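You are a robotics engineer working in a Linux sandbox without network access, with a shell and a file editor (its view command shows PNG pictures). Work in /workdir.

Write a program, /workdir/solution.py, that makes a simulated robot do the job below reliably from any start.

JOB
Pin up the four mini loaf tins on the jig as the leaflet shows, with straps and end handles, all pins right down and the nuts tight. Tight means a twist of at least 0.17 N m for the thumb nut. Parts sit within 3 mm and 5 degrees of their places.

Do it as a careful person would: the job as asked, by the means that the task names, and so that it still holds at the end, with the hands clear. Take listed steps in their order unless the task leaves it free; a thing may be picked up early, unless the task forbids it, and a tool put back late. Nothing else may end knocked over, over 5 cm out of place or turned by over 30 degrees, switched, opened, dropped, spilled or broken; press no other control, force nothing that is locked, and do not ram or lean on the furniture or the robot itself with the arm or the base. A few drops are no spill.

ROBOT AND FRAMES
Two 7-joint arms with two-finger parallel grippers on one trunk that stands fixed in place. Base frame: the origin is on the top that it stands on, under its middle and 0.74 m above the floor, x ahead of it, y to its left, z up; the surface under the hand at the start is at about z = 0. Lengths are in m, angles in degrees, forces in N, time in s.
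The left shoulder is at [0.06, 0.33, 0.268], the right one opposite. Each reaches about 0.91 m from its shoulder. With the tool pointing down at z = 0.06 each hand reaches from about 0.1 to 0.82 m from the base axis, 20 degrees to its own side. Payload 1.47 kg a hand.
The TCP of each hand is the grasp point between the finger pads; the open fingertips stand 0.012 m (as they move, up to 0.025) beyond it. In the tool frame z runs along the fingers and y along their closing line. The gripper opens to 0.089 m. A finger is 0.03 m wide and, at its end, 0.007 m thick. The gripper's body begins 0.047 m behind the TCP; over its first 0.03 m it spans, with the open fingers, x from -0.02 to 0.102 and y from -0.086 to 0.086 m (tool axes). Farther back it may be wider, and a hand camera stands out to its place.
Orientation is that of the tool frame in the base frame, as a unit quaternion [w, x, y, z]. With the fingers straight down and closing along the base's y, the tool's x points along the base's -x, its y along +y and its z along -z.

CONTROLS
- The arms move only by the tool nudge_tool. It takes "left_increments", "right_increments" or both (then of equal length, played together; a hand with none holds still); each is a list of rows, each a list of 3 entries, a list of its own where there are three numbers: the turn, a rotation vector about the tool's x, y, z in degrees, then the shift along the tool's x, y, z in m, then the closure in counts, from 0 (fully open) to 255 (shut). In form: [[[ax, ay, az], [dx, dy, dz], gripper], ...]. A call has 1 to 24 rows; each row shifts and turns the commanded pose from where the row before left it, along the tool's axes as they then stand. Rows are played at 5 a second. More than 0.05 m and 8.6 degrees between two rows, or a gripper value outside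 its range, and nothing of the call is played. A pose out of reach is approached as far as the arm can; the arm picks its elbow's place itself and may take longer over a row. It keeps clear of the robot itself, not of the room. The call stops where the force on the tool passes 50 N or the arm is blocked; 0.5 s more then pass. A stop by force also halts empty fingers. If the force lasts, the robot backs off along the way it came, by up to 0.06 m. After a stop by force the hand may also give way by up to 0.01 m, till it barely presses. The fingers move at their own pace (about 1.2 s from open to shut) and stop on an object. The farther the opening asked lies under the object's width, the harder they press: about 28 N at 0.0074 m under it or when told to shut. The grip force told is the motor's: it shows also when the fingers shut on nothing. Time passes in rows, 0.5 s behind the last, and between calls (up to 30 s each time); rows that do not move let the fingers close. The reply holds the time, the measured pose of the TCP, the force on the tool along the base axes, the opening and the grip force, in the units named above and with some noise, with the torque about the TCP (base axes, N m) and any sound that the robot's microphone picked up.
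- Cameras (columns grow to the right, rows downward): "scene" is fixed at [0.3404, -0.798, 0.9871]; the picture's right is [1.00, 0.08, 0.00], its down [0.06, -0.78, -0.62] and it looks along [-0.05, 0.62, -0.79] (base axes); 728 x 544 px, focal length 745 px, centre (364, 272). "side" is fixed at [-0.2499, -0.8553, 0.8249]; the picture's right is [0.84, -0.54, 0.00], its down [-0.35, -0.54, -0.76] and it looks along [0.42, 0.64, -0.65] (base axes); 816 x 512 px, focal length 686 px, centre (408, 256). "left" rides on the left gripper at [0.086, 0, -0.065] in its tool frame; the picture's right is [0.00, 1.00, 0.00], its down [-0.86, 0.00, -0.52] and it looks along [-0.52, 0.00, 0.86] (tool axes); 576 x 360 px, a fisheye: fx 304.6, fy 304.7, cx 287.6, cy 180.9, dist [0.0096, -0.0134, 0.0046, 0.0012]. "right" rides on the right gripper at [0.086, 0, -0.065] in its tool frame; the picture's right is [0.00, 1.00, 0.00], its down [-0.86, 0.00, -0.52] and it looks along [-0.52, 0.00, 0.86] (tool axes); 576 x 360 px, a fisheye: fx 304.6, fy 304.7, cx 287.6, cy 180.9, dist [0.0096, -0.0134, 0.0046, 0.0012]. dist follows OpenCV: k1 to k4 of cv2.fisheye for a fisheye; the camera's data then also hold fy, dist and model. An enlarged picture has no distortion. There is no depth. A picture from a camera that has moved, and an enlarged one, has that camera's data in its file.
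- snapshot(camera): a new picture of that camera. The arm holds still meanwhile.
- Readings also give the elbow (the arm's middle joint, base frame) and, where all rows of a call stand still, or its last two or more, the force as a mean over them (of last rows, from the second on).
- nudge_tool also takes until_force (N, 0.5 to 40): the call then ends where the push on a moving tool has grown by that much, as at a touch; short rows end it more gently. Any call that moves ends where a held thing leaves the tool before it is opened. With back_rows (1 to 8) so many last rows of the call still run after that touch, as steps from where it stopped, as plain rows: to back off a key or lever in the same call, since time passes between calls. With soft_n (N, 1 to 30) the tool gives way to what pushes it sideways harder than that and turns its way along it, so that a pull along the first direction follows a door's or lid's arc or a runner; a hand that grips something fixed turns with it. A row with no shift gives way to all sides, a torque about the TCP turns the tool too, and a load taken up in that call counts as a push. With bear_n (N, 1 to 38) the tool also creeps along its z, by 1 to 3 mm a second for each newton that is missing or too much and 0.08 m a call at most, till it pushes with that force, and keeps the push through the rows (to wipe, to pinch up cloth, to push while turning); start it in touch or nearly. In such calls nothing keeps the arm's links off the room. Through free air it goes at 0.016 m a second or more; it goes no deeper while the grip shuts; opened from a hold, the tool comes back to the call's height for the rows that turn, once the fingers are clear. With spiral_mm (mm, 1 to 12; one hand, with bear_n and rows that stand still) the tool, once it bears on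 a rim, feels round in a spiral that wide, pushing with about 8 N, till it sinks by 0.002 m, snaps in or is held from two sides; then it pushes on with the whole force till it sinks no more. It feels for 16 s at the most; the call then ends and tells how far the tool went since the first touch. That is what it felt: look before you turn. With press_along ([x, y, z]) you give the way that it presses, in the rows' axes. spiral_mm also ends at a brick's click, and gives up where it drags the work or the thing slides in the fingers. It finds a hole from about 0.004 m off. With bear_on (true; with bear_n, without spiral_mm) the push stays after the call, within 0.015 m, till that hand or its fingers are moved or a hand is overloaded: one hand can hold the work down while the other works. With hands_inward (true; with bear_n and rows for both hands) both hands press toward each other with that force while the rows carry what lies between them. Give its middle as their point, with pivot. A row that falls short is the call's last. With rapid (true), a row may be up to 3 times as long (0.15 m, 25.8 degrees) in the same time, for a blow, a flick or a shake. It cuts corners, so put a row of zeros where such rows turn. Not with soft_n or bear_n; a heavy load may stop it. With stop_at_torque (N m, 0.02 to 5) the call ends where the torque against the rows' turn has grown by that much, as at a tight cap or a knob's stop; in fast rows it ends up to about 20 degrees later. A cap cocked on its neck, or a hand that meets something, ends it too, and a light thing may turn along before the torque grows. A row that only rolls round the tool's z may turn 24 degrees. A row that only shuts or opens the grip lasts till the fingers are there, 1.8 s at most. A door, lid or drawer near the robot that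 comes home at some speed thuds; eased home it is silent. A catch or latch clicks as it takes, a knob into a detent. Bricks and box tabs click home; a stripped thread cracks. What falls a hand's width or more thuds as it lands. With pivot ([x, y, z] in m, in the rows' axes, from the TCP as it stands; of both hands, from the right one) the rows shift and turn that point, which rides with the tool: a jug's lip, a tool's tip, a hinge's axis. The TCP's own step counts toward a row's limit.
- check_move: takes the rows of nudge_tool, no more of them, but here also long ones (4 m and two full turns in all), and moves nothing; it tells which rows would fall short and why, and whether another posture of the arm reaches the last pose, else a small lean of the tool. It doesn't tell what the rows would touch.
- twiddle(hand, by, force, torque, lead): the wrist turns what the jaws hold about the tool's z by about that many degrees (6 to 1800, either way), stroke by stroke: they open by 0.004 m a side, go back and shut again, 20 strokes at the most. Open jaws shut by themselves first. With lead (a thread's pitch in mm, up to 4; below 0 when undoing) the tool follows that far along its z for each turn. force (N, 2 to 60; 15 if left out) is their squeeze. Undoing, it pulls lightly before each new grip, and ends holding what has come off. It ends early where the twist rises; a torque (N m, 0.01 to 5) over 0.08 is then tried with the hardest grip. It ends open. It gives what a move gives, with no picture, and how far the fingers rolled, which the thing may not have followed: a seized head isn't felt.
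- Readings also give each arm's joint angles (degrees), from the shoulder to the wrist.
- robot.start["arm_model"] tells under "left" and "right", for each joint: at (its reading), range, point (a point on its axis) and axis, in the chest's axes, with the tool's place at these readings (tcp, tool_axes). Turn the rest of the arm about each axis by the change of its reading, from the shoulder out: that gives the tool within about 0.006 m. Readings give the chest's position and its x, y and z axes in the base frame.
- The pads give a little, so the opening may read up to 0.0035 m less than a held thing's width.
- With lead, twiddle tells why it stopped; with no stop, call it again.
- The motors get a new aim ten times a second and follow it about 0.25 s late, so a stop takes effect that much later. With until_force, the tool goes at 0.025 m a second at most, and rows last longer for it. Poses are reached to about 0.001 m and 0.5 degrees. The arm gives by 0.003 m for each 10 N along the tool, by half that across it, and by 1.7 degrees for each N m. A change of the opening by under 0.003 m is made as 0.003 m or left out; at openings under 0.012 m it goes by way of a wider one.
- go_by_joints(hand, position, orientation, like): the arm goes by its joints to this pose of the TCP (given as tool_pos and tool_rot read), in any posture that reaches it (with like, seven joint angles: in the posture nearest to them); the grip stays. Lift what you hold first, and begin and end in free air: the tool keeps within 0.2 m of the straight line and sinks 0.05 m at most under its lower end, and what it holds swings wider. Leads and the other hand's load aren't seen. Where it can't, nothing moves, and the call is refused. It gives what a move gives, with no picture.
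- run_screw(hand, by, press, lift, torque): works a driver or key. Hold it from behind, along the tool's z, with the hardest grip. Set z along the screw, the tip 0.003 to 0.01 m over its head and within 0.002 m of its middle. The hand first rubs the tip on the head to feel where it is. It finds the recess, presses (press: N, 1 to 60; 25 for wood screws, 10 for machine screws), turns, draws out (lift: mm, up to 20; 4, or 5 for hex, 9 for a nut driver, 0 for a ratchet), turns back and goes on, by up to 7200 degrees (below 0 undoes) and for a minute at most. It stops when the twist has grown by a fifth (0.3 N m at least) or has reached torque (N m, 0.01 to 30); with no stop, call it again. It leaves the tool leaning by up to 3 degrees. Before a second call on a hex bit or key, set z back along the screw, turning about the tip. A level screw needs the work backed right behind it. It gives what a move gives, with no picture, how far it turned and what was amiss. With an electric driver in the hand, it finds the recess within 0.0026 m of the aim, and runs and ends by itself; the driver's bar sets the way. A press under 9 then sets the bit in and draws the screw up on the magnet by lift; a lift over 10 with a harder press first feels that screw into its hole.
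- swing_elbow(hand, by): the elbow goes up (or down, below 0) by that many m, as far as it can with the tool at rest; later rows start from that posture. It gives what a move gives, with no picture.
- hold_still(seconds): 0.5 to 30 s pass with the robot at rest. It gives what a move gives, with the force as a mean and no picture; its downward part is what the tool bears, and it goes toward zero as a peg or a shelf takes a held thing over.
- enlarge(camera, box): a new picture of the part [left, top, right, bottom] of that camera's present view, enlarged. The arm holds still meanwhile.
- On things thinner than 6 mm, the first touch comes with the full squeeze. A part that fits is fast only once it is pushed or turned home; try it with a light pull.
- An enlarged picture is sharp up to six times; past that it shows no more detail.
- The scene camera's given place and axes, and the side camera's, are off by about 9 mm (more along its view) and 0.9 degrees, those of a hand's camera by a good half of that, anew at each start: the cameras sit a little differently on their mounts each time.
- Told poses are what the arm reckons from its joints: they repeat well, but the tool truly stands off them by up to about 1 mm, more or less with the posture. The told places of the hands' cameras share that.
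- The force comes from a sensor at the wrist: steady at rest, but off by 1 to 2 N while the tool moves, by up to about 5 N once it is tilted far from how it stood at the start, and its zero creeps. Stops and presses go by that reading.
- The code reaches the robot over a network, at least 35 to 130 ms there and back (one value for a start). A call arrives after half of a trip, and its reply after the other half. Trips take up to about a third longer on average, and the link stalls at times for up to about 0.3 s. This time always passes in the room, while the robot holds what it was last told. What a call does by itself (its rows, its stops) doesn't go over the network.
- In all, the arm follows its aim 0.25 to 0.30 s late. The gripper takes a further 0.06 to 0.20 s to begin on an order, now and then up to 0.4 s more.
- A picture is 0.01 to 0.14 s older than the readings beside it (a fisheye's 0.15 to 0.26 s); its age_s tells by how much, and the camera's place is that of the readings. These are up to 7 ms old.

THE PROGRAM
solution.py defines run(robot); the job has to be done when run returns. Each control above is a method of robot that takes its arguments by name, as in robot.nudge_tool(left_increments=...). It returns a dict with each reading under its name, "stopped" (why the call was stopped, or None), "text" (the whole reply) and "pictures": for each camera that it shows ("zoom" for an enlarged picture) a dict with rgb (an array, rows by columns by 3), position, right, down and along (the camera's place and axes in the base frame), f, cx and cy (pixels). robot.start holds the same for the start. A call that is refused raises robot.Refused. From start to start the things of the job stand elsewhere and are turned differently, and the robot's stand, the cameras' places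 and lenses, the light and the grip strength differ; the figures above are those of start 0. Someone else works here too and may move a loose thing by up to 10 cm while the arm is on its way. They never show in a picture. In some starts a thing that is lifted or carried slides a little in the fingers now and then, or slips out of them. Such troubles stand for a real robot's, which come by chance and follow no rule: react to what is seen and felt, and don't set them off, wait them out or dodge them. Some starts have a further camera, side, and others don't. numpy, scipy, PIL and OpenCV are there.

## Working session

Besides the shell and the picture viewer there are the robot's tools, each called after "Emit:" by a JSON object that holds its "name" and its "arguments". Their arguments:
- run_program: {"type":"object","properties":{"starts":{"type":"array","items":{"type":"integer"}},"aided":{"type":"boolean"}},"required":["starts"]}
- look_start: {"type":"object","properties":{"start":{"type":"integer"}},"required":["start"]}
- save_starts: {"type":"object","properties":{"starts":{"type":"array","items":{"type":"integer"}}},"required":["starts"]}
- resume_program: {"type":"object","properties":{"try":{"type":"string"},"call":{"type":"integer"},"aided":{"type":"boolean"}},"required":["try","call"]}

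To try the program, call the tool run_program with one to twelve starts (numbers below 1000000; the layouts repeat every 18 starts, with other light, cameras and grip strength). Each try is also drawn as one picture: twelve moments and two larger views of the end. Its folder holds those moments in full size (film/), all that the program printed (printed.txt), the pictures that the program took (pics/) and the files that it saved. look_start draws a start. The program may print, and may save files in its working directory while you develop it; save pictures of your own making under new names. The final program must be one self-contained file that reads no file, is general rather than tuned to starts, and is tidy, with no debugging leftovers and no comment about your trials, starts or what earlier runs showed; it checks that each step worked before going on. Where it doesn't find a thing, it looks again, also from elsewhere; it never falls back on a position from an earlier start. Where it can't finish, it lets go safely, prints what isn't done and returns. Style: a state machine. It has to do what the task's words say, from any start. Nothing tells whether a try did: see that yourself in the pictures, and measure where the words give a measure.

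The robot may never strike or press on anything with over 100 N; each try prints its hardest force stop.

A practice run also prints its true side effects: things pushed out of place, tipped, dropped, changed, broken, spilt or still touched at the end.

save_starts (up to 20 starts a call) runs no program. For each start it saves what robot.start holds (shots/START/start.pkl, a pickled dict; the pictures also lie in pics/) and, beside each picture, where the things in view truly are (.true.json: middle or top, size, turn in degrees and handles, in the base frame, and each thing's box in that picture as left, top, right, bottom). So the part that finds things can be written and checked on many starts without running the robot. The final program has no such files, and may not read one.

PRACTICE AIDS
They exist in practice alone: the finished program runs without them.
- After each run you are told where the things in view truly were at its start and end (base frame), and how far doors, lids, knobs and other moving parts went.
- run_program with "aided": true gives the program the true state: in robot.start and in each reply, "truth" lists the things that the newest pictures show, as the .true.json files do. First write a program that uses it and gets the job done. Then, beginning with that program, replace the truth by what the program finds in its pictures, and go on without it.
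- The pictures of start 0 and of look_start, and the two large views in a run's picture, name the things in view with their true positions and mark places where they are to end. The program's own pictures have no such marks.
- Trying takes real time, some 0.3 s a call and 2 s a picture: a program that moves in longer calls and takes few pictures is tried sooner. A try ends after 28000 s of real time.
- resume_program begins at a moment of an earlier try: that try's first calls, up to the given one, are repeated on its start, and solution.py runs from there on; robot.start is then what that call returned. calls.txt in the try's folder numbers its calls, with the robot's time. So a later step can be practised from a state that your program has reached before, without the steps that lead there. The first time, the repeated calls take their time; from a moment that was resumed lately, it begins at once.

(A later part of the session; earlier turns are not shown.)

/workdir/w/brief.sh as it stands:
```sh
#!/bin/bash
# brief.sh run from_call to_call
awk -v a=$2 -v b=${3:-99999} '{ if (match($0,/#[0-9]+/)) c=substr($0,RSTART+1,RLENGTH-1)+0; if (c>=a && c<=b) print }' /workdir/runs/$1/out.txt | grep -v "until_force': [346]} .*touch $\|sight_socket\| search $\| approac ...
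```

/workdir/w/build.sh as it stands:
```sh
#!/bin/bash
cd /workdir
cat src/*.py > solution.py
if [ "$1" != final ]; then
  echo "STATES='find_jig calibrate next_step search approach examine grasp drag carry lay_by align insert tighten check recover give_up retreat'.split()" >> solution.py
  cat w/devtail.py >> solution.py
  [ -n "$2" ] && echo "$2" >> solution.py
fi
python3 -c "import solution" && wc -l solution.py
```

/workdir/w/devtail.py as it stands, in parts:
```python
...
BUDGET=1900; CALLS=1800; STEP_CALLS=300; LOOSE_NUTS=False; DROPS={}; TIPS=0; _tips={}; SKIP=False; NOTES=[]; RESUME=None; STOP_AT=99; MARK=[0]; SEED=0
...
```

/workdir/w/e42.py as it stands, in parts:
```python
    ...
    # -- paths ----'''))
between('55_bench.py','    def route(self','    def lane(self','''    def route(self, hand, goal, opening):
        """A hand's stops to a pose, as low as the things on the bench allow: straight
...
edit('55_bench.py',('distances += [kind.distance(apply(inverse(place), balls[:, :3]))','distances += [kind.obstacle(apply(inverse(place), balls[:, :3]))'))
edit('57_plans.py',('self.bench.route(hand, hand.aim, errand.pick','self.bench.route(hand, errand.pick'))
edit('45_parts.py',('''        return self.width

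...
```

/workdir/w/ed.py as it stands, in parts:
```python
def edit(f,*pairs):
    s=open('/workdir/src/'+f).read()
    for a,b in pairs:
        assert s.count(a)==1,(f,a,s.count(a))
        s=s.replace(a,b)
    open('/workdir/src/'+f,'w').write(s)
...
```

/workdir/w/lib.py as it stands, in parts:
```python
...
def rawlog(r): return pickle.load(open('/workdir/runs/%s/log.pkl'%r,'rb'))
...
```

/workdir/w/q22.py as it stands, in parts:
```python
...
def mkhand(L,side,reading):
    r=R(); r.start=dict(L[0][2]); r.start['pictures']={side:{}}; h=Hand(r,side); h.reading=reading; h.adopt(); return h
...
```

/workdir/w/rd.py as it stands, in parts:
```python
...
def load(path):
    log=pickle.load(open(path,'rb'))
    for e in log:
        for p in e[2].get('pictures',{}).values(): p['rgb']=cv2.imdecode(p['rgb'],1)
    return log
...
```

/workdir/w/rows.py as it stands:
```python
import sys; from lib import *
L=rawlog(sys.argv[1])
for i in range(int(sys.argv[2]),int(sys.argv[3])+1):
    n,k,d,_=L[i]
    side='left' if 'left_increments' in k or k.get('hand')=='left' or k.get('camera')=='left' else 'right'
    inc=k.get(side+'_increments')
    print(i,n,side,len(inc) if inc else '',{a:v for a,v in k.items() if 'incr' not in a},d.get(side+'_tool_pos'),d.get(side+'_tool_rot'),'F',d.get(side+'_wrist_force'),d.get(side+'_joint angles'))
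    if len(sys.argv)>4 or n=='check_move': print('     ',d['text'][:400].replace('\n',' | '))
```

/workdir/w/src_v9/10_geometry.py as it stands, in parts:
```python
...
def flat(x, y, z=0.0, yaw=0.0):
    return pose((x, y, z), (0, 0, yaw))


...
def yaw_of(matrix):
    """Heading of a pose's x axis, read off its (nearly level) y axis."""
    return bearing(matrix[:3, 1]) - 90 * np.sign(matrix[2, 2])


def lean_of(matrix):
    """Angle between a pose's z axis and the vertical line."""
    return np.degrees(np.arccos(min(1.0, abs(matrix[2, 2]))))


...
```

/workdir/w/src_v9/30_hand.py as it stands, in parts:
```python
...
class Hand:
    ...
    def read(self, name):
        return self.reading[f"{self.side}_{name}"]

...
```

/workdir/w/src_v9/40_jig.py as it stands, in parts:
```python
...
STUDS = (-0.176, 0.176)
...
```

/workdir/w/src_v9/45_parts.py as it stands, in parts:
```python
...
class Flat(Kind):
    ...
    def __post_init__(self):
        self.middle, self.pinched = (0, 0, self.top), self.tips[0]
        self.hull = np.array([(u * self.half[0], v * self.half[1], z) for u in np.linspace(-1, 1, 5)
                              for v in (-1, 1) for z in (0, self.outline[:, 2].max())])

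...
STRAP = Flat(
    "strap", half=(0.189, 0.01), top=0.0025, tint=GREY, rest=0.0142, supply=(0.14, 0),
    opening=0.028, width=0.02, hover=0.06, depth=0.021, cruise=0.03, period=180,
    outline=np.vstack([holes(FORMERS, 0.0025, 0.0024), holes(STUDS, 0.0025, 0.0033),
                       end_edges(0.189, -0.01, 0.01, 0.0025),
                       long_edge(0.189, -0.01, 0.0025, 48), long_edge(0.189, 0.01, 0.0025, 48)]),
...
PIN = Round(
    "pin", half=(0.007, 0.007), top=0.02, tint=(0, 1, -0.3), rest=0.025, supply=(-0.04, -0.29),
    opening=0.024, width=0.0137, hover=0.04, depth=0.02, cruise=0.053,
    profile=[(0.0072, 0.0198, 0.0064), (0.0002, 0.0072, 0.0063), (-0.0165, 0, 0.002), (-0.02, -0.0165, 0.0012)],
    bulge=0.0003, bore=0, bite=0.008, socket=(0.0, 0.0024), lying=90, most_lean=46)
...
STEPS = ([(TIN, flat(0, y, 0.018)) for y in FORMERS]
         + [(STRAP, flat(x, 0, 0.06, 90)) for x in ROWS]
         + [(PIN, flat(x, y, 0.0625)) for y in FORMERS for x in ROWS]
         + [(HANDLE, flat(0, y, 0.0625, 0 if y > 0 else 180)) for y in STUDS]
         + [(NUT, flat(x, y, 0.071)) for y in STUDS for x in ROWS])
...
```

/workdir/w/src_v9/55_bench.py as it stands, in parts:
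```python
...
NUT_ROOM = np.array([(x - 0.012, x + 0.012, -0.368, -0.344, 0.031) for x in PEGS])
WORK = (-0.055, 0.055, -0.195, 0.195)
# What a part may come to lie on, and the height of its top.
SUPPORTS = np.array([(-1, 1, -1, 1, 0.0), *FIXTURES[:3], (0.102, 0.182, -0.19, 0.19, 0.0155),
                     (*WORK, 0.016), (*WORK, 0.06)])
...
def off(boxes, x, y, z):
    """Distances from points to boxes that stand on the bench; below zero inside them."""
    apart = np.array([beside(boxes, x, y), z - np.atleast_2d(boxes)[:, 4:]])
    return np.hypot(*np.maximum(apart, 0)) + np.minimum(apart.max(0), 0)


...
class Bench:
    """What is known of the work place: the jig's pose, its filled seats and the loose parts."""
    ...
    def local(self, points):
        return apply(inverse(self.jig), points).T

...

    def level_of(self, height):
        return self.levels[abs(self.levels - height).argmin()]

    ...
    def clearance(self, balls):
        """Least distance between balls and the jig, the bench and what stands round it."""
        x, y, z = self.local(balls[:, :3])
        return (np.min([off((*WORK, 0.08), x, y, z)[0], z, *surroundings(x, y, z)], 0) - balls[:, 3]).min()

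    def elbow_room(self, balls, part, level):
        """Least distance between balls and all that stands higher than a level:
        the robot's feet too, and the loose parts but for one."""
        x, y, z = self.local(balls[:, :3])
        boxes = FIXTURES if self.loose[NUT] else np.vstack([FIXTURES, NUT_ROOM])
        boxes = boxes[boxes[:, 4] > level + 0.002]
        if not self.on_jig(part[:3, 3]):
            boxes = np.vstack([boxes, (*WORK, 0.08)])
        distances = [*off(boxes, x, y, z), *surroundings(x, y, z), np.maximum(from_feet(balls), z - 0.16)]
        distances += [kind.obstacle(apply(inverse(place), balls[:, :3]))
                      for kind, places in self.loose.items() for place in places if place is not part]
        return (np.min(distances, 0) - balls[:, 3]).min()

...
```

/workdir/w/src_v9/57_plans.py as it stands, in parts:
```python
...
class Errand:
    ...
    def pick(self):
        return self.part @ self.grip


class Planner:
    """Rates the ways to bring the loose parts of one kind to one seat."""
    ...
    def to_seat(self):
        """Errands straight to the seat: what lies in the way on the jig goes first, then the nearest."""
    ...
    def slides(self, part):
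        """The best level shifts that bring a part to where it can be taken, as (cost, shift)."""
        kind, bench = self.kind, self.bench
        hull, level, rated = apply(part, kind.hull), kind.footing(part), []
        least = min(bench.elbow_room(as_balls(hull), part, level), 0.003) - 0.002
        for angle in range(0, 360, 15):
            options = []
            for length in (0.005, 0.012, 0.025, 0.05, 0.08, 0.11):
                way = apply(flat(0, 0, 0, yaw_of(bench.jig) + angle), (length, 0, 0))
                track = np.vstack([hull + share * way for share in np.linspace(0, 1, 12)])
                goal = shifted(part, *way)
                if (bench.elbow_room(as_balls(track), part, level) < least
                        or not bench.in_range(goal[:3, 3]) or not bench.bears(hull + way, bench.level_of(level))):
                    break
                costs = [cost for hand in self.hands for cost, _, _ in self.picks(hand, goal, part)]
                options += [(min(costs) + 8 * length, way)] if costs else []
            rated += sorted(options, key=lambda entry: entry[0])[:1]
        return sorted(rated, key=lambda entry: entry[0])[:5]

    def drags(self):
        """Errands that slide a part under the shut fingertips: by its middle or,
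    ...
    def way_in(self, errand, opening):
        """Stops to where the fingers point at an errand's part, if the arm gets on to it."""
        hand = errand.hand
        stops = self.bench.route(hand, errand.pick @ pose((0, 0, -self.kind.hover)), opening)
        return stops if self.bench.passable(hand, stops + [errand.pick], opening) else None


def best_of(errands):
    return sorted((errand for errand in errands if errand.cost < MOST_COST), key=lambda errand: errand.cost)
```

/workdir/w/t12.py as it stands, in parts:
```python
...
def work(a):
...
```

```bash
cd /workdir/w; cat ed.py | head -30; python3 - <<'E'
from ed import *
edit('55_bench.py',
("""WORK = (-0.055, 0.055, -0.195, 0.195)
""","""WORK = (-0.055, 0.055, -0.195, 0.195)
STUD_ROOM = [(-0.037, 0.037, y - 0.005, y + 0.005, 0.08) for y in STUDS]
"""),
("""    def level_of(self, height):""","""    def work(self):
        \"\"\"Boxes round the jig and what stands on it.\"\"\"
        pinned = any(kind is PIN for kind, _ in self.filled)
        return np.array([(*WORK, 0.08 if pinned else 0.064), *STUD_ROOM])

    def level_of(self, height):"""),
("np.min([off((*WORK, 0.08), x, y, z)[0], z,","np.min([*off(self.work(), x, y, z), z,"),
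("boxes = np.vstack([boxes, (*WORK, 0.08)])","boxes = np.vstack([boxes, self.work()])"))
edit('45_parts.py',
("""        self.hull = np.array([(u * self.half[0], v * self.half[1], z) for u in np.linspace(-1, 1, 5)
""","""        count = 5 if self.half[0] < 0.1 else 29
        self.hull = np.array([(u * self.half[0], v * self.half[1], z) for u in np.linspace(-1, 1, count)
"""))
edit('57_plans.py',("(0.005, 0.012, 0.025, 0.05, 0.08, 0.11)","(0.005, 0.012, 0.025, 0.05, 0.08, 0.11, 0.16)"))
E
grep -n "hull" ../src/50_seeing.py ../src/20_view.py; cat q22.py | head -20; ./build.sh dev "BUDGET=9000"; cat > q32.py <<'E'
from q22 import *
import time
r='034_start252'; L=rawlog(r); cal=pickle.load(open('/workdir/runs/%s/cal.pkl'%r,'rb'))
b=Bench(); b.jig=cal['right'][1]; b.filled=STEPS[:5]
hands=[mkhand(L,s,L[269][2]) for s in('left','right')]
for h in hands: h.jig=cal[h.side][1]; h.reaches=lambda s:True
for x,y,yaw in [(0.080,0,90),(0.084,0.01,90),(0.087,0,90),(0.090,-0.01,90),(0.092,-0.026,90),(0.086,0,92),(-0.080,0,90),(-0.09,0,90)]:
    b.loose[STRAP]=[b.jig@flat(x,y,0,yaw)]
    P=Planner(b,hands,STRAP,STEPS[5][1]); t=time.time()
    s=best_of(P.to_seat()); print((x,y,yaw),'seat',len(s),[(e.hand.side,round(e.cost,2),P.way_in(e,0.028) is not None) for e in s[:3]])
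    if not s:
        print('   slides',[(round(c,2),np.round(w[:2],3)) for c,w in P.slides(b.loose[STRAP][0])])
        for e in best_of(P.drags())[:4]: print('    ',e.hand.side,round(e.cost,2),np.round((e.goals[0]-e.part)[:3,3],3),round(yaw_of(e.pick)),round(lean_of(e.pick)),np.round(b.local(e.pick[:3,3]),3))
    print('   ',round(time.time()-t,1),'s')
E
python3 q32.py
```

```text
def edit(f,*pairs):
    s=open('/workdir/src/'+f).read()
    for a,b in pairs:
        assert s.count(a)==1,(f,a,s.count(a))
        s=s.replace(a,b)
    open('/workdir/src/'+f,'w').write(s)
def between(f,a,b,new):
    s=open('/workdir/src/'+f).read(); i=s.index(a); j=s.index(b,i) if b else len(s)
    open('/workdir/src/'+f,'w').write(s[:i]+new+s[j:])
../src/50_seeing.py:96:            if not astray or (kind.sunk(place) == on_its_block and bench.bears(apply(place, kind.hull), level)
from lib import *
import os
class R: pass
def mkhand(L,side,reading):
    r=R(); r.start=dict(L[0][2]); r.start['pictures']={side:{}}; h=Hand(r,side); h.reading=reading; h.adopt(); return h
if __name__=='__main__':
  for r in sorted(glob.glob('../runs/02[4589]_*')):
    r=os.path.basename(r); L=rawlog(r); cal=pickle.load(open('/workdir/runs/%s/cal.pkl'%r,'rb')); b=Bench(); b.jig=cal['left'][1]
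    if b.jig[1,3]>0.1: continue
    prev=L[0][2]; out=[]
    for i,(n,k,d,_) in enumerate(L):
        if 'left_tool_pos' not in d: continue
        if n=='nudge_tool' and 'left_increments' in k and abs(d['left_tool_pos'][2]-0.6)<0.01 and prev['left_tool_pos'][2]<0.4:
            h=mkhand(L,'left',prev); goal=fingers_down((*(h.shoulder + (0.32, -0.03)), 0.6), 0)
            tools=[h.aim]+h.path([at_height(h.aim,max(h.aim[2,3],0.16)),goal],0.06,15); P=h.arm.follow(h.read('joint angles'),tools)
            ar=[b.clearance(h.arm.balls(a)) for a in P]; hr=[b.clearance(hand_balls(t,h.read('width'))) for t in tools]
            out.append('#%d J3 %.0f arm %.0f@%d/%d hand %.0f end pred %.0f true %.0f'%(i,P[0][2],1000*min(ar),np.argmin(ar),len(ar),1000*min(hr),1000*ar[-1],1000*b.clearance(h.arm.balls(np.array(d['left_joint angles'])))))
        prev=d
    print(r,'y0 %.2f'%b.jig[1,3]); [print('    ',o) for o in out]
2315 solution.pyTraceback (most recent call last):
  File "/workdir/w/q32.py", line 5, in <module>
    hands=[mkhand(L,s,L[269][2]) for s in('left','right')]
           ~~~~~~^^^^^^^^^^^^^^^
  File "/workdir/w/q22.py", line 5, in mkhand
    r=R(); r.start=dict(L[0][2]); r.start['pictures']={side:{}}; h=Hand(r,side); h.reading=reading; h.adopt(); return h
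                                                                                                    ~~~~~~~^^
  File "/workdir/src/30_hand.py", line 136, in adopt
    self.aim, self.samples = self.measured(), 0
                             ~~~~~~~~~~~~~^^
  File "/workdir/src/30_hand.py", line 30, in measured
    w, x, y, z = self.read("tool_rot")
                 ~~~~~~~~~^^^^^^^^^^^^
  File "/workdir/src/30_hand.py", line 27, in read
    return self.reading[f"{self.side}_{name}"]
           ~~~~~~~~~~~~^^^^^^^^^^^^^^^^^^^^^^^
KeyError: 'left_tool_rot'
```

```bash
cd /workdir/w; sed -i 's/L\[269\]\[2\]/L[257][2]/' q32.py; python3 q32.py; python3 rows.py 034_start252 266 272 | cut -c1-150; cat mkres.py
```

```text
266 enlarge right  {'camera': 'right', 'box': [134, 0, 442, 308]} None None F None None
267 enlarge right  {'camera': 'right', 'box': [83, 39, 382, 337]} None None F None None
268 enlarge right  {'camera': 'right', 'box': [97, 53, 393, 349]} None None F None None
269 enlarge right  {'camera': 'right', 'box': [201, 34, 488, 322]} None None F None None
270 enlarge right  {'camera': 'right', 'box': [133, 0, 450, 317]} None None F None None
271 check_move right 5 {} None None F None None
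      every row is in reach
272 check_move right 5 {} None None F None None
      every row is in reach
# usage: mkres.py run filled  -> prints the RESUME setting
import sys; from lib import *
run,filled=sys.argv[1],int(sys.argv[2])
L=rawlog(run); cal=pickle.load(open('/workdir/runs/%s/cal.pkl'%run,'rb'))
tl=lambda m:None if m is None else np.array(m).tolist()
print('RESUME='+repr({0:{'cal':{s:(tl(m),tl(j)) for s,(m,j) in cal.items()},'filled':filled,'arm_model':L[0][2]['arm_model']}}))Traceback (most recent call last):
  File "/workdir/w/q32.py", line 5, in <module>
    hands=[mkhand(L,s,L[257][2]) for s in('left','right')]
           ~~~~~~^^^^^^^^^^^^^^^
  File "/workdir/w/q22.py", line 5, in mkhand
    r=R(); r.start=dict(L[0][2]); r.start['pictures']={side:{}}; h=Hand(r,side); h.reading=reading; h.adopt(); return h
                                                                                                    ~~~~~~~^^
  File "/workdir/src/30_hand.py", line 136, in adopt
    self.aim, self.samples = self.measured(), 0
                             ~~~~~~~~~~~~~^^
  File "/workdir/src/30_hand.py", line 30, in measured
    w, x, y, z = self.read("tool_rot")
                 ~~~~~~~~~^^^^^^^^^^^^
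  File "/workdir/src/30_hand.py", line 27, in read
    return self.reading[f"{self.side}_{name}"]
           ~~~~~~~~~~~~^^^^^^^^^^^^^^^^^^^^^^^
KeyError: 'left_tool_rot'
```

```bash
cd /workdir/w; python3 rows.py 034_start252 255 265 | cut -c1-120; sed -i "s/L\[257\]\[2\]/[e[2] for e in L[:270] if 'left_tool_rot' in e[2]][-1]/" q32.py; python3 q32.py; sed -n 255,272p ../runs/034_start252/calls.txt | cut -c1-100
```

```text
255 nudge_tool right 1 {} [0.34, -0.049, 0.1115] [0.0, 0.706, 0.708, -0.001] F [0.2, -0.2, 0.2] [39.6, -3.2, 5.5, 141.7,
256 nudge_tool right 1 {} [0.34, -0.049, 0.1114] [0.0, 0.706, 0.708, -0.001] F [0.3, -0.2, 0.3] [39.6, -3.2, 5.5, 141.7,
257 check_move right 1 {} None None F None None
      every row is in reach
258 nudge_tool right 3 {} [0.34, -0.0492, 0.1518] [-0.001, 0.706, 0.708, -0.001] F [0.2, -0.1, 0.2] [39.4, -8.0, 5.6, 13
259 enlarge right  {'camera': 'right', 'box': [96, 0, 447, 351]} None None F None None
260 enlarge right  {'camera': 'right', 'box': [96, 0, 447, 351]} None None F None None
261 check_move right 3 {} None None F None None
      every row is in reach
262 nudge_tool right 11 {} [0.3288, -0.0528, 0.2705] [-0.049, 0.913, 0.385, 0.121] F [0.2, 0.0, 0.4] [33.4, -29.8, 11.0,
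263 nudge_tool right 1 {} [0.3288, -0.0527, 0.2703] [-0.049, 0.913, 0.385, 0.121] F [0.2, 0.0, 0.5] [33.4, -29.8, 11.0, 
264 snapshot right  {'camera': 'right'} None None F None None
265 enlarge right  {'camera': 'right', 'box': [141, 0, 447, 305]} None None F None None
(0.08, 0, 90) seat 0 []
   slides [(np.float64(1.15), array([0.012, 0.   ])), (np.float64(1.19), array([ 0.012, -0.003])), (np.float64(1.19), array([0.012, 0.003])), (np.float64(1.2), array([ 0.013, -0.022])), (np.float64(1.2), array([0.012, 0.022]))]
     left 1.13 [ 0.013 -0.022  0.   ] 270 0 [0.078 0.003 0.028]
     left 1.13 [0.012 0.022 0.   ] 270 0 [ 0.078 -0.003  0.028]
     right 1.13 [ 0.013 -0.022  0.   ] 90 0 [0.078 0.003 0.028]
     right 1.13 [0.012 0.022 0.   ] 90 0 [ 0.078 -0.003  0.028]
    4.1 s
(0.084, 0.01, 90) seat 0 []
   slides [(np.float64(2.15), array([0.006, 0.01 ])), (np.float64(2.15), array([ 0.006, -0.01 ])), (np.float64(2.2), array([0.006, 0.024])), (np.float64(2.21), array([ 0.006, -0.024])), (np.float64(2.28), array([-0.  ,  0.16]))]
     left 1.37 [-0.    0.16  0.  ] 270 0 [0.084 0.006 0.028]
     right 1.37 [-0.    0.16  0.  ] 90 0 [0.084 0.006 0.028]
     left 1.38 [0.006 0.024 0.   ] 270 0 [0.083 0.006 0.028]
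     left 1.38 [ 0.006 -0.024  0.   ] 270 0 [0.083 0.014 0.028]
    3.8 s
(0.087, 0, 90) seat 0 []
   slides [(np.float64(2.04), array([0.004, 0.004])), (np.float64(2.04), array([ 0.004, -0.004])), (np.float64(2.14), array([0.003, 0.012])), (np.float64(2.14), array([ 0.003, -0.012])), (np.float64(2.14), array([0.002, 0.004]))]
     left 1.2 [0.003 0.012 0.   ] 270 0 [ 0.086 -0.004  0.028]
     left 1.2 [ 0.003 -0.012  0.   ] 270 0 [0.086 0.004 0.028]
     right 1.2 [0.003 0.012 0.   ] 90 0 [ 0.086 -0.004  0.028]
     right 1.2 [ 0.003 -0.012  0.   ] 90 0 [0.086 0.004 0.028]
    4.0 s
(0.09, -0.01, 90) seat 8 [('left', np.float64(2.3), True), ('left', np.float64(2.3), True), ('right', np.float64(2.31), True)]
    0.2 s
(0.092, -0.026, 90) seat 16 [('left', np.float64(1.32), True), ('right', np.float64(1.34), True), ('right', np.float64(1.91), True)]
    0.2 s
(0.086, 0, 92) seat 0 []
   slides [(np.float64(1.91), array([0.004, 0.004])), (np.float64(2.0), array([0.003, 0.012])), (np.float64(2.01), array([0.002, 0.004])), (np.float64(2.28), array([-0.  ,  0.16])), (np.float64(2.33), array([ 0.  , -0.16]))]
     left 1.18 [0.003 0.012 0.   ] 270 0 [ 0.085 -0.004  0.028]
     right 1.18 [0.003 0.012 0.   ] 90 0 [ 0.085 -0.004  0.028]
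     left 1.23 [0.004 0.004 0.   ] 270 0 [ 0.083 -0.003  0.028]
     right 1.23 [0.004 0.004 0.   ] 90 0 [ 0.083 -0.003  0.028]
    3.0 s
(-0.08, 0, 90) seat 0 []
   slides [(np.float64(0.4), array([-0.048, -0.013])), (np.float64(0.4), array([-0.043, -0.025])), (np.float64(0.4), array([-0.05, -0.  ])), (np.float64(0.4), array([-0.035, -0.035])), (np.float64(0.4), array([-0.048,  0.013]))]
     left 0.94 [-0.035 -0.035  0.   ] 180 20 [-0.082  0.003  0.031]
     right 0.96 [-0.035 -0.035  0.   ] 180 20 [-0.082  0.003  0.031]
     left 0.97 [-0.043 -0.025  0.   ] 180 20 [-0.081  0.002  0.031]
     left 0.98 [-0.035 -0.035  0.   ] 210 20 [-0.081  0.001  0.031]
    7.8 s
(-0.09, 0, 90) seat 12 [('left', np.float64(2.57), False), ('left', np.float64(2.57), True), ('right', np.float64(2.58), True)]
    0.3 s
255 395.9 s nudge_tool
256 397.4 s nudge_tool
257 397.5 s check_move
258 398.8 s nudge_tool
259 399.0 s enlarge
260 399.4 s enlarge
261 399.8 s check_move
262 402.6 s nudge_tool
263 404.5 s nudge_tool
264 404.8 s snapshot
265 408.9 s enlarge
266 410.1 s enlarge
267 411.4 s enlarge
268 412.9 s enlarge
269 414.4 s enlarge
270 415.7 s enlarge
271 418.0 s check_move
272 418.2 s check_move
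```

```bash
cd /workdir/w; grep -n "RESUME\|STOP_AT" *.py build.sh | grep -v mkres | head; sed -n '/RESUME/,+22p' $(grep -l "STOP_AT" *.py | head -1) | head -70
```

```text
devtail.py:4:BUDGET=1900; CALLS=1800; STEP_CALLS=300; LOOSE_NUTS=False; DROPS={}; TIPS=0; _tips={}; SKIP=False; NOTES=[]; RESUME=None; STOP_AT=99; MARK=[0]; SEED=0
devtail.py:52:            if n>=STOP_AT: return self.retreat
devtail.py:121:    if not RESUME: return _find_jig(self)
devtail.py:123:        h.mount,h.jig=(None if m is None else np.array(m) for m in RESUME['cal'][h.side])
devtail.py:124:    self.hand=min(self.hands,key=lambda h:h.aim[2,3]); self.bench.jig=self.hand.jig; self.bench.filled=STEPS[:RESUME['filled']]
devtail.py:140:    global RESUME
devtail.py:141:    if RESUME:
devtail.py:143:        key=min(RESUME,key=lambda k:abs(k-reading['t'])); RESUME=RESUME[key]
devtail.py:145:            start={**reading,'arm_model':RESUME['arm_model'],'chest position':[0,0,0.268],'pictures':pics}
BUDGET=1900; CALLS=1800; STEP_CALLS=300; LOOSE_NUTS=False; DROPS={}; TIPS=0; _tips={}; SKIP=False; NOTES=[]; RESUME=None; STOP_AT=99; MARK=[0]; SEED=0
class TooLong(Exception): pass
class LogRobot:
    def __init__(s,r):
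        s.r=r; s.start=r.start; s.Refused=r.Refused; s.log=[('start',{},s.strip(r.start),time.time())]; s.t=0; s.truth=[]
    def strip(s,d):
        d=dict(d); d['pictures']={k:{a:(b if a!='rgb' else cv2.imencode('.png',b)[1]) for a,b in p.items()} for k,p in d.get('pictures',{}).items()}; return d
    def __getattr__(s,n):
        def f(**k):
            if time.time()-s.log[0][3]>BUDGET or len(s.log)>CALLS: raise RuntimeError('!!!! out of practice time')
            if len(s.log)-MARK[0]>STEP_CALLS: MARK[0]=len(s.log); raise TooLong()
            try: d=getattr(s.r,n)(**k)
            except s.Refused as e: print('      REFUSED',n,e); raise
            s.log.append((n,k,s.strip(d),time.time())); s.t=d.get('t',s.t)
            if d.get('pictures'): s.truth=d.get('truth') or []
            side='left' if 'left_increments' in k or k.get('hand')=='left' else 'right'
            extra=[a+':'+str(v) for a,v in d.items() if not any(a.startswith(x) for x in ('left_','right_','chest','text','truth','pictures','stopped')) and a!='t' and 'joints allow' not in a and 'so far' not in a]
            if n in('nudge_tool','twiddle') and (d.get('stopped') or extra or n=='twiddle'):
                print('      #%d'%(len(s.log)-1),n,{a:v for a,v in k.items() if 'incr' not in a and a!='press_along'},d.get(side+'_tool_pos'),'F',d.get(side+'_wrist_force'),'w',d.get(side+'_width'),str(d.get('stopped')).split(';')[0].replace('the force on the tool changed by as much as was asked','touch').replace('stopped in ','').replace(' hand)',')')[:90],extra or '')
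            return d
        return f
    def save(s): pickle.dump(s.log,open('log.pkl','wb')); pickle.dump(NOTES,open('notes.pkl','wb'))
NAMES={'tin':'mini loaf tin','strap':'flat strap','pin':'tack pin','end handle':'end handle','thumb nut':'thumb nut'}
    if not RESUME: return _find_jig(self)
    for h in self.hands:
        h.mount,h.jig=(None if m is None else np.array(m) for m in RESUME['cal'][h.side])
    self.hand=min(self.hands,key=lambda h:h.aim[2,3]); self.bench.jig=self.hand.jig; self.bench.filled=STEPS[:RESUME['filled']]
    return self.next_step
Job.find_jig=find_jig
_tighten=Job.tighten
def tighten(self):
    if not LOOSE_NUTS: return _tighten(self)
    self.hand.open_to(NUT.opening); self.hand.move(shifted(self.hand.aim,z=0.04),step=0.02)
    print('      proud',self.touch_top(shifted(self.goal,z=NUT.top)))
    self.bench.filled.append(STEPS[len(self.bench.filled)]); return self.next_step
Job.tighten=tighten
Job.give_up=give_up
for _n,_f in list(vars(Job).items()):
    if callable(_f) and _n in STATES: state(_n)
_run=run
def run(robot):
    global ROBOT,RNG
    global RESUME
    if RESUME:
        reading=robot.hold_still(seconds=0.5); pics={h:robot.snapshot(camera=h)['pictures'][h] for h in('left','right')}
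        key=min(RESUME,key=lambda k:abs(k-reading['t'])); RESUME=RESUME[key]
            start={**reading,'arm_model':RESUME['arm_model'],'chest position':[0,0,0.268],'pictures':pics}
            def __getattr__(s,n,r=robot): return getattr(r,n)
        robot=R()
    RNG=_random.Random(int(robot.start['pictures']['left']['rgb'].sum())+SEED)
    for kind in (TIN,STRAP,PIN,HANDLE,NUT):
        _plan.update({i:1 for i in RNG.sample([i for i,(k,_) in enumerate(STEPS) if k is kind],DROPS.get(kind.name,0))})
    _tips.update({i:1 for i in RNG.sample(range(4),TIPS)})
    ROBOT=robot=LogRobot(robot)
    sys.stdout=open('out.txt','w')
    try: _run(robot)
    except Exception: traceback.print_exc(file=sys.stdout)
    finally:
        print('END t',robot.t); robot.save(); sys.stdout.close(); sys.stdout=sys.__stdout__
        L=open('out.txt').read().split('\n'); print('\n'.join([l for l in L if '!!!!' in l or 'Stopped' in l or 'Error' in l or 'END' in l][-8:]))
_ra=Bench.room_along
def room_along(self,hand,stops,opening):
    r=_ra(self,hand,stops,opening)
    if sys._getframe(1).f_code.co_name =='park': print('         park room',hand.side,len(stops),round(1000*r,1))
    return r
Bench.room_along=room_along
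```

```bash
cd /workdir/w; python3 - <<'E'
s=open('devtail.py').read()
s=s.replace("self.bench.filled=STEPS[:RESUME['filled']]\n","self.bench.filled=STEPS[:RESUME['filled']]\n    if SPILL: self.spills[STEPS[RESUME['filled']][0]].append(np.array(SPILL))\n")
s=s.replace("BUDGET=1900;","SPILL=None; BUDGET=1900;")
open('devtail.py','w').write(s)
E
R=$(python3 mkres.py 034_start252 5); ./build.sh dev "BUDGET=700; CALLS=300; STEP_CALLS=300; STOP_AT=6; SPILL=(0.04,0); $R"
```

```text
2316 solution.py
```

Emit:
{"name": "resume_program", "arguments": {"try": "034_start252", "call": 258}}

```text
start 252: the program ran to its end; ended at 869 s after 303 calls; force stops 0; side effects: none; picture: runs/035_start252/film.png
truly, at the start (base frame, m): mini loaf tin middle [0.055, 0.139, 0.021], turned -73.0 degrees; mini loaf tin middle [0.237, 0.362, 0.021], turned 168.0 degrees; mini loaf tin middle [0.317, 0.203, 0.021], turned -100.0 degrees; mini loaf tin middle [0.407, 0.342, 0.021], turned 24.0 degrees; flat strap middle [0.418, -0.05, 0.015], turned -90.0 degrees; flat strap middle [0.466, -0.05, 0.015], turned -90.0 degrees; tack pin middle [0.195, -0.305, 0.025], turned -90.0 degrees; tack pin middle [0.195, -0.35, 0.025], turned -90.0 degrees; tack pin middle [0.238, -0.305, 0.025], turned -90.0 degrees; tack pin middle [0.238, -0.35, 0.025], turned -90.0 degrees; tack pin middle [0.281, -0.305, 0.025], turned -90.0 degrees; tack pin middle [0.281, -0.35, 0.025], turned -90.0 degrees; tack pin middle [0.324, -0.305, 0.025], turned -90.0 degrees; tack pin middle [0.324, -0.35, 0.025], turned -90.0 degrees; end handle middle [0.418, -0.294, 0.009], turned -114.0 degrees; end handle middle [0.493, -0.36, 0.009], turned -90.0 degrees
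truly, at the end (base frame, m): mini loaf tin middle [0.3, 0.068, 0.039], turned -90.0 degrees; mini loaf tin middle [0.3, -0.089, 0.039], turned 90.0 degrees; mini loaf tin middle [0.301, -0.167, 0.039], turned -90.0 degrees; mini loaf tin middle [0.3, -0.011, 0.039], turned -90.0 degrees; flat strap middle [0.268, -0.05, 0.061], turned -90.0 degrees; flat strap middle [0.392, -0.053, 0.001], turned -90.0 degrees; tack pin middle [0.195, -0.305, 0.025], turned -90.0 degrees; tack pin middle [0.195, -0.35, 0.025], turned -90.0 degrees; tack pin middle [0.238, -0.305, 0.025], turned -90.0 degrees; tack pin middle [0.238, -0.35, 0.025], turned -90.0 degrees; tack pin middle [0.281, -0.305, 0.025], turned -90.0 degrees; tack pin middle [0.281, -0.35, 0.025], turned -90.0 degrees; tack pin middle [0.324, -0.305, 0.025], turned -90.0 degrees; tack pin middle [0.324, -0.35, 0.025], turned -90.0 degrees; end handle middle [0.418, -0.294, 0.009], turned -114.0 degrees; end handle middle [0.493, -0.36, 0.009], turned -90.0 degrees
 737.0 #224 recover !!!!!!!! the fingers met something on the way to the strap
 769.7 #242 recover !!!!!!!! the fingers met something on the way to the strap
 793.6 #256 recover !!!!!!!! the fingers met something on the way to the strap
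 817.5 #271 recover !!!!!!!! the fingers met something on the way to the strap
 841.1 #285 recover !!!!!!!! the fingers met something on the way to the strap
    if time.time()-s.log[0][3]>BUDGET or len(s.log)>CALLS: raise RuntimeError('!!!! out of practice time')
RuntimeError: !!!! out of practice time
END t 868.4
```

```bash
cd /workdir/w; W=170 ./brief.sh 035_start252 0 110 | head -70
```

```text
   0.0 #0 find_jig 
   0.0 #0 next_step ======== 5 strap [0.032 0.   ]
      #9 spot (0.080 -0.001 z-3 l4 y90)
      #9 to_seat 0 errands []
      (4 no way)
      #17 to_lay_by 0 errands []
 405.3 #17 drag 
      #17 drags 960 errands [('l', 1.1), ('l', 1.1), ('r', 1.1)]
      #20 look 0.88 d [ 0.8  0.2 -0.1] (0.081 -0.001 z-4 l7 y-270) 
 434.6 #25 recover !!!!!!!! the strap lay where it could not be gripped
      #36 spot (0.081 0.000 z-2 l0 y-270)
      #36 to_seat 0 errands []
      (6 no way)
      #44 to_lay_by 0 errands []
 442.8 #44 drag 
      #44 drags 960 errands [('r', 1.3), ('r', 1.3), ('l', 1.3)]
      #47 look 0.90 d [-0.1 -1.1  2. ] (0.080 -0.001 z-0 l0 y-270) 
 469.5 #52 recover !!!!!!!! the strap lay where it could not be gripped
      #58 unwind right [  7. -18.  38. 145.  -6.  34.  50.] -> [ 44. -14.   2. 145. -24.  37.  63.] miss 1.5 deg, tool off 0.5 mm, 1.6 s 
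      #63 spot (0.092 -0.004 z-0 l0 y-270)
      #63 to_seat 16 errands [('l', 1.3), ('r', 1.3), ('r', 1.9)]
      #67 look 0.91 d [ 0.   0.7 -0. ] (0.092 -0.003 z-0 l0 y-270) 
 491.4 #69 grasp right part (0.092 -0.003 z-0 l0 y-270) facing 90 lean 0 cost 1.30 -> seat 90 0 
      #70 nudge_tool {'until_force': 5} [0.3925, -0.0521, 0.033] F [0.4, -0.3, 1.3] w 0.028 row 11 (right): touch 
 494.4 #70 recover !!!!!!!! the fingers met something on the way to the strap
      #75 unwind right [ 60.  -4. -20. 130.  -2.  54. -49.] -> [ 46.  -4.  -6. 130.  -0.  54. -50.] miss 5.9 deg, tool off 0.8 mm, 1.3 s 
      #80 spot (0.092 -0.003 z-0 l0 y-270)
      #80 to_seat 16 errands [('l', 1.3), ('r', 1.9), ('l', 2.1)]
      #84 look 0.90 d [-0.2 -0.5 -0. ] (0.092 -0.004 z-0 l0 y-270) 
 515.0 #86 grasp right part (0.092 -0.004 z-0 l0 y-270) facing -90 lean 0 cost 1.87 -> seat -90 0 
      #87 nudge_tool {'until_force': 5} [0.3924, -0.0537, 0.0328] F [0.3, -0.6, 1.3] w 0.028 row 12 (right): touch 
 518.0 #87 recover !!!!!!!! the fingers met something on the way to the strap
      #92 unwind right [ 23.  -4.  17. 130.   2.  54. 129.] -> [ 36.  -4.   4. 130.   0.  54. 130.] miss 3.9 deg, tool off 0.3 mm, 1.1 s 
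      #97 spot (0.092 -0.003 z-0 l0 y-270)
      #97 to_seat 16 errands [('l', 1.3), ('l', 2.1), ('l', 2.1)]
         park room right 3 198.1
      #101 unwind left [ 30.  -3. -22.  52.  -2. 131.   7.] -> [ 10.  -3.  -4.  52.  -0. 131.   6.] miss 4.5 deg, tool off 0.1 mm, 1.5 s 
      #105 look 0.94 d [-0.2 -0.1 -0. ] (0.092 -0.004 z-0 l0 y-270) 
 546.6 #107 grasp left part (0.092 -0.004 z-0 l0 y-270) facing -90 lean 0 cost 1.30 -> seat -90 0 
      #108 nudge_tool {'until_force': 5} [0.3924, -0.0531, 0.0329] F [0.2, 0.4, 0.8] w 0.0284 row 12 (left): touch 
 549.5 #108 recover !!!!!!!! the fingers met something on the way to the strap
```

```bash
cd /workdir/w; W=150 ./brief.sh 035_start252 110 | grep "grasp\|nudge" | head -30; ls ../runs/035_start252/film; python3 rows.py 035_start252 68 71 v | cut -c1-260; grep -n "def fingertip_reach" -A6 ../src/*.py; grep -n "finger" ../src/20_view.py | head -20
```

```text
 571.6 #124 grasp left part (0.092 -0.003 z-0 l0 y-270) facing 90 lean 0 cost 2.07 -> seat 90 0 
      #125 nudge_tool {'until_force': 5} [0.3923, -0.0527, 0.0331] F [0.0, 0.0, 0.5] w 0.0284 row 12 (left): touch 
 595.0 #139 grasp left part (0.092 -0.003 z-0 l0 y-270) facing -90 lean 0 cost 2.25 -> seat -90 0 
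      #140 nudge_tool {'until_force': 5} [0.3946, 0.0251, 0.0327] F [0.0, 0.1, 0.9] w 0.0284 row 12 (left): touch 
 618.9 #153 grasp left part (0.092 -0.003 z-1 l1 y90) facing 90 lean -1 cost 2.88 -> seat 90 0 
      #154 nudge_tool {'until_force': 5} [0.3958, 0.0247, 0.0324] F [0.2, 0.2, 0.3] w 0.0284 row 11 (left): touch 
 653.9 #172 grasp right part (0.092 -0.003 z-1 l0 y-270) facing 90 lean 0 cost 2.26 -> seat 90 0 
      #173 nudge_tool {'until_force': 5} [0.394, 0.0256, 0.033] F [0.3, -0.8, 1.0] w 0.0288 row 11 (right): touch 
 681.2 #189 grasp right part (0.092 -0.004 z-0 l0 y-270) facing -90 lean 0 cost 2.95 -> seat -90 0 
      #190 nudge_tool {'until_force': 5} [0.3945, 0.0244, 0.033] F [0.6, -0.8, 0.9] w 0.028 row 12 (right): touch 
 707.1 #206 grasp right part (0.092 -0.003 z-1 l0 y-270) facing 90 lean -0 cost 5.30 -> seat 90 0 
      #207 nudge_tool {'until_force': 5} [0.3923, -0.0522, 0.0333] F [0.7, -0.9, 1.2] w 0.0284 row 11 (right): touch 
 734.2 #223 grasp right part (0.092 -0.004 z-0 l0 y-270) facing -90 lean 0 cost 5.87 -> seat -90 0 
      #224 nudge_tool {'until_force': 5} [0.393, -0.0534, 0.033] F [0.5, -0.6, 0.9] w 0.028 row 11 (right): touch 
 766.7 #241 grasp left part (0.092 -0.004 z-0 l0 y-270) facing -90 lean 0 cost 5.32 -> seat -90 0 
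      #242 nudge_tool {'until_force': 5} [0.3927, -0.0536, 0.0329] F [0.2, 0.1, 0.8] w 0.0288 row 12 (left): touch 
 790.6 #255 grasp left part (0.092 -0.003 z-0 l0 y-270) facing 90 lean 0 cost 6.09 -> seat 90 0 
      #256 nudge_tool {'until_force': 5} [0.3925, -0.0522, 0.0331] F [0.2, 0.0, 0.8] w 0.0288 row 12 (left): touch 
 814.5 #270 grasp left part (0.092 -0.003 z-0 l0 y-270) facing -90 lean 0 cost 6.25 -> seat -90 0 
      #271 nudge_tool {'until_force': 5} [0.3939, 0.0252, 0.033] F [0.1, 0.1, 0.5] w 0.0284 row 12 (left): touch 
 838.3 #284 grasp left part (0.092 -0.003 z-0 l0 y-270) facing 90 lean 0 cost 6.90 -> seat 90 0 
      #285 nudge_tool {'until_force': 5} [0.3947, 0.0257, 0.0328] F [0.0, 0.4, 1.1] w 0.028 row 11 (left): touch 
00_0s.png
01_48s.png
02_75s.png
03_111s.png
04_163s.png
05_202s.png
06_287s.png
07_359s.png
08_496s.png
09_686s.png
10_764s.png
11_869s.png
68 check_move right 2 {} None None F None None
      every row is in reach
69 nudge_tool right 1 {} [0.392, -0.0524, 0.0585] [-0.001, 0.707, 0.707, 0.001] F [0.4, -0.2, 0.6] [57.8, 10.4, -17.6, 136.4, 5.8, 33.7, -54.4]
      t: 491.4 | left_tool_pos: [0.3796, 0.2993, 0.5995] | left_tool_rot: [0.0, 1.0, 0.001, 0.0] | left_wrist_force: [0.2, 0.0, -0.1] | left_moment: [0.0, 0.02, 0.0] | left_width: 0.0631 | left_grip_force: 0.0 | left_joint angles: [30.3, -3.3, -22.3, 52.1, -1.
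70 nudge_tool right 13 {'until_force': 5} [0.3925, -0.0521, 0.033] [-0.001, 0.707, 0.707, 0.001] F [0.4, -0.3, 1.3] [59.9, 14.7, -19.3, 136.5, 9.9, 29.8, -57.5]
      t: 494.4 | left_tool_pos: [0.3796, 0.2994, 0.5995] | left_tool_rot: [0.0, 1.0, 0.001, 0.0] | left_wrist_force: [0.2, 0.0, -0.2] | left_moment: [-0.02, 0.03, 0.0] | left_width: 0.0631 | left_grip_force: 0.1 | left_joint angles: [30.3, -3.3, -22.3, 52.1, -
71 check_move right 1 {} None None F None None
      every row is in reach
../src/10_geometry.py:82:def fingertip_reach(opening):
../src/10_geometry.py-83-    """How far the fingertips stand beyond the TCP."""
../src/10_geometry.py-84-    return np.interp(opening, [0, 0.015, 0.03, 0.045, 0.06, 0.075, 0.089],
../src/10_geometry.py-85-                     [0.0245, 0.0254, 0.0252, 0.0238, 0.0212, 0.0175, 0.0125])
../src/10_geometry.py-86-
../src/10_geometry.py-87-
../src/10_geometry.py-88-class Setback(Exception):
```

```bash
cd /workdir/w; python3 - <<'E'
from lib import *
import cv2
L=rawlog('035_start252')
ims=[]
for i,(n,k,d,_) in enumerate(L):
    if n=='snapshot' and 55<i<100 or i in(67,):
        for p in d['pictures'].values(): ims.append(cv2.cvtColor(cv2.imdecode(p['rgb'],1),cv2.COLOR_RGB2BGR)); print(i,n)
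ims=[cv2.resize(m,(int(m.shape[1]*500/m.shape[0]),500)) for m in ims[:1]+ims[1:2]]
f=cv2.imread('/workdir/runs/035_start252/film/08_496s.png'); print(f.shape)
top=np.hstack(ims); f=cv2.resize(f,(int(f.shape[1]*500/f.shape[0]),500)); f=np.pad(f,((0,0),(0,max(0,top.shape[1]-f.shape[1])),(0,0)))[:,:top.shape[1]]
cv2.imwrite('v1.png',np.vstack([top,f]))
E
```

```text
62 snapshot
67 enlarge
79 snapshot
96 snapshot
(400, 640, 3)
```

View /workdir/w/v1.png

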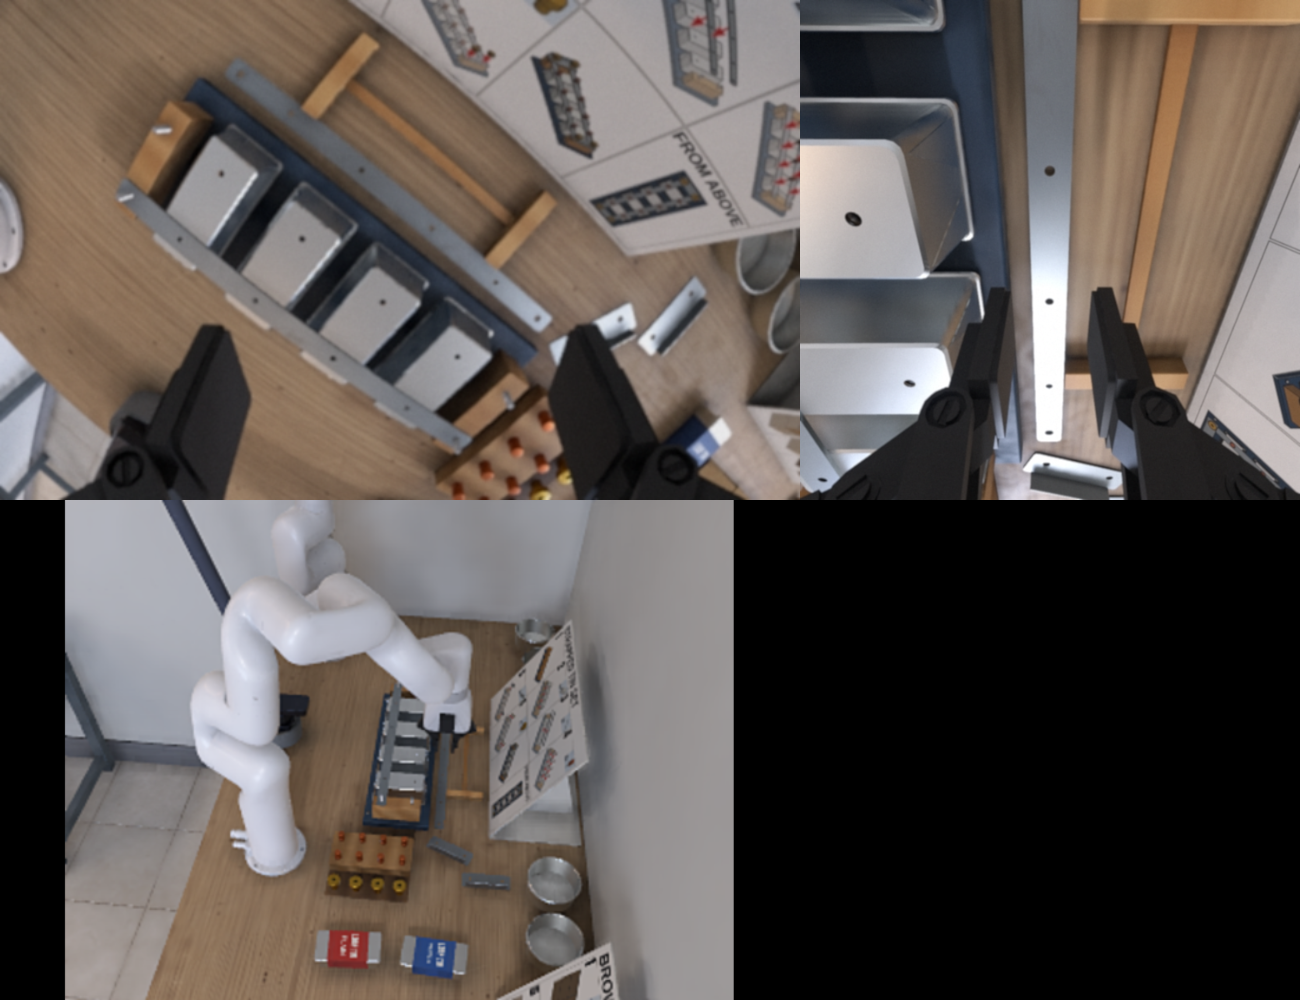

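```bash
cd /workdir/w; python3 rows.py 035_start252 22 25 | cut -c1-200;  python3 rows.py 035_start252 49 52 | cut -c1-200; grep -l "grasp.* z-\?[0-2] .*y-\?\(270\|9[0-9]\|8[0-9]\))" ../runs/0[23]*/out.txt | head -0; for f in ../runs/0[123]*/out.txt; do awk -v f=$f '/======== /{s=($0~/strap/)} s&&/ grasp /&&/ z-?[0-2] l/{print f,$0; getline; print "    ",$0}' $f; done | grep -v 035_ | cut -c1-170 | head -24
```

```text
22 nudge_tool right 2 {} [0.381, -0.0475, 0.0415] [-0.017, 0.706, 0.708, -0.021] F [0.4, -0.1, 0.2] [35.5, 13.0, 5.2, 135.3, 1.1, 34.3, -50.6]
23 nudge_tool right 11 {'until_force': 3} [0.3813, -0.0473, 0.0321] [-0.017, 0.706, 0.708, -0.021] F [0.3, 0.0, 0.5] [35.5, 14.4, 5.2, 135.4, 0.9, 32.8, -50.5]
24 nudge_tool right 10 {'bear_n': 5, 'press_along': [0.0047693303006913915, 0.05253743085219731, 0.9986075664884245]} [0.3963, -0.073, 0.0275] [-0.017, 0.705, 0.709, -0.021] F [0.3, -0.2, 0.1] [32.6, 
25 nudge_tool right 3 {} [0.3962, -0.0732, 0.058] [-0.017, 0.706, 0.708, -0.02] F [0.3, -0.1, 0.1] [32.3, 9.8, 4.5, 136.0, 1.4, 36.8, -54.6]
49 nudge_tool right 2 {} [0.3813, -0.05, 0.0456] [0.001, 0.985, 0.001, 0.175] F [0.0, 0.3, 0.4] [-0.6, 11.0, 41.4, 144.6, -62.2, 22.5, 96.5]
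50 nudge_tool right 11 {'until_force': 3} [0.3808, -0.0503, 0.0306] [0.001, 0.985, 0.002, 0.174] F [-1.1, -0.9, 4.2] [1.3, 14.4, 38.9, 143.5, -68.7, 22.9, 101.8]
51 nudge_tool right 8 {'bear_n': 5, 'press_along': [-0.34697861098190574, -0.000979900828843096, 0.9378725304194773]} [0.3965, -0.0534, 0.0304] [-0.001, 0.985, 0.004, 0.175] F [-2.3, 0.5, 4.8] [0.7, 1
52 nudge_tool right 3 {} [0.3973, -0.0548, 0.0588] [0.0, 0.984, 0.003, 0.176] F [0.1, 0.0, 0.7] [-2.5, 9.2, 41.5, 144.2, -57.3, 21.9, 90.1]
../runs/024_start127/out.txt  406.3 #293 grasp right part (0.166 -0.106 z-1 l4 y-270) facing 90 lean 4 cost 2.45 -> seat 90 0 
      411.9 #296 carry w 0.0198 f 27.7
../runs/028_start194/out.txt  599.7 #435 grasp left part (0.090 -0.170 z-0 l0 y-268) facing -88 lean 0 cost 1.74 -> seat 270 0 
           #436 nudge_tool {'until_force': 5} [0.3912, -0.1994, 0.0251] F [0.0, -0.2, 0.9] w 0.0288 row 13 (left): touch 
           #70 nudge_tool {'until_force': 5} [0.3925, -0.0521, 0.033] F [0.4, -0.3, 1.3] w 0.028 row 11 (right): touch 
           #87 nudge_tool {'until_force': 5} [0.3924, -0.0537, 0.0328] F [0.3, -0.6, 1.3] w 0.028 row 12 (right): touch 
           #108 nudge_tool {'until_force': 5} [0.3924, -0.0531, 0.0329] F [0.2, 0.4, 0.8] w 0.0284 row 12 (left): touch 
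           #125 nudge_tool {'until_force': 5} [0.3923, -0.0527, 0.0331] F [0.0, 0.0, 0.5] w 0.0284 row 12 (left): touch 
           #140 nudge_tool {'until_force': 5} [0.3946, 0.0251, 0.0327] F [0.0, 0.1, 0.9] w 0.0284 row 12 (left): touch 
           #154 nudge_tool {'until_force': 5} [0.3958, 0.0247, 0.0324] F [0.2, 0.2, 0.3] w 0.0284 row 11 (left): touch 
           #173 nudge_tool {'until_force': 5} [0.394, 0.0256, 0.033] F [0.3, -0.8, 1.0] w 0.0288 row 11 (right): touch 
           #190 nudge_tool {'until_force': 5} [0.3945, 0.0244, 0.033] F [0.6, -0.8, 0.9] w 0.028 row 12 (right): touch 
           #207 nudge_tool {'until_force': 5} [0.3923, -0.0522, 0.0333] F [0.7, -0.9, 1.2] w 0.0284 row 11 (right): touch 
           #224 nudge_tool {'until_force': 5} [0.393, -0.0534, 0.033] F [0.5, -0.6, 0.9] w 0.028 row 11 (right): touch 
           #242 nudge_tool {'until_force': 5} [0.3927, -0.0536, 0.0329] F [0.2, 0.1, 0.8] w 0.0288 row 12 (left): touch 
           #256 nudge_tool {'until_force': 5} [0.3925, -0.0522, 0.0331] F [0.2, 0.0, 0.8] w 0.0288 row 12 (left): touch 
           #271 nudge_tool {'until_force': 5} [0.3939, 0.0252, 0.033] F [0.1, 0.1, 0.5] w 0.0284 row 12 (left): touch 
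           #285 nudge_tool {'until_force': 5} [0.3947, 0.0257, 0.0328] F [0.0, 0.4, 1.1] w 0.028 row 11 (left): touch 
```

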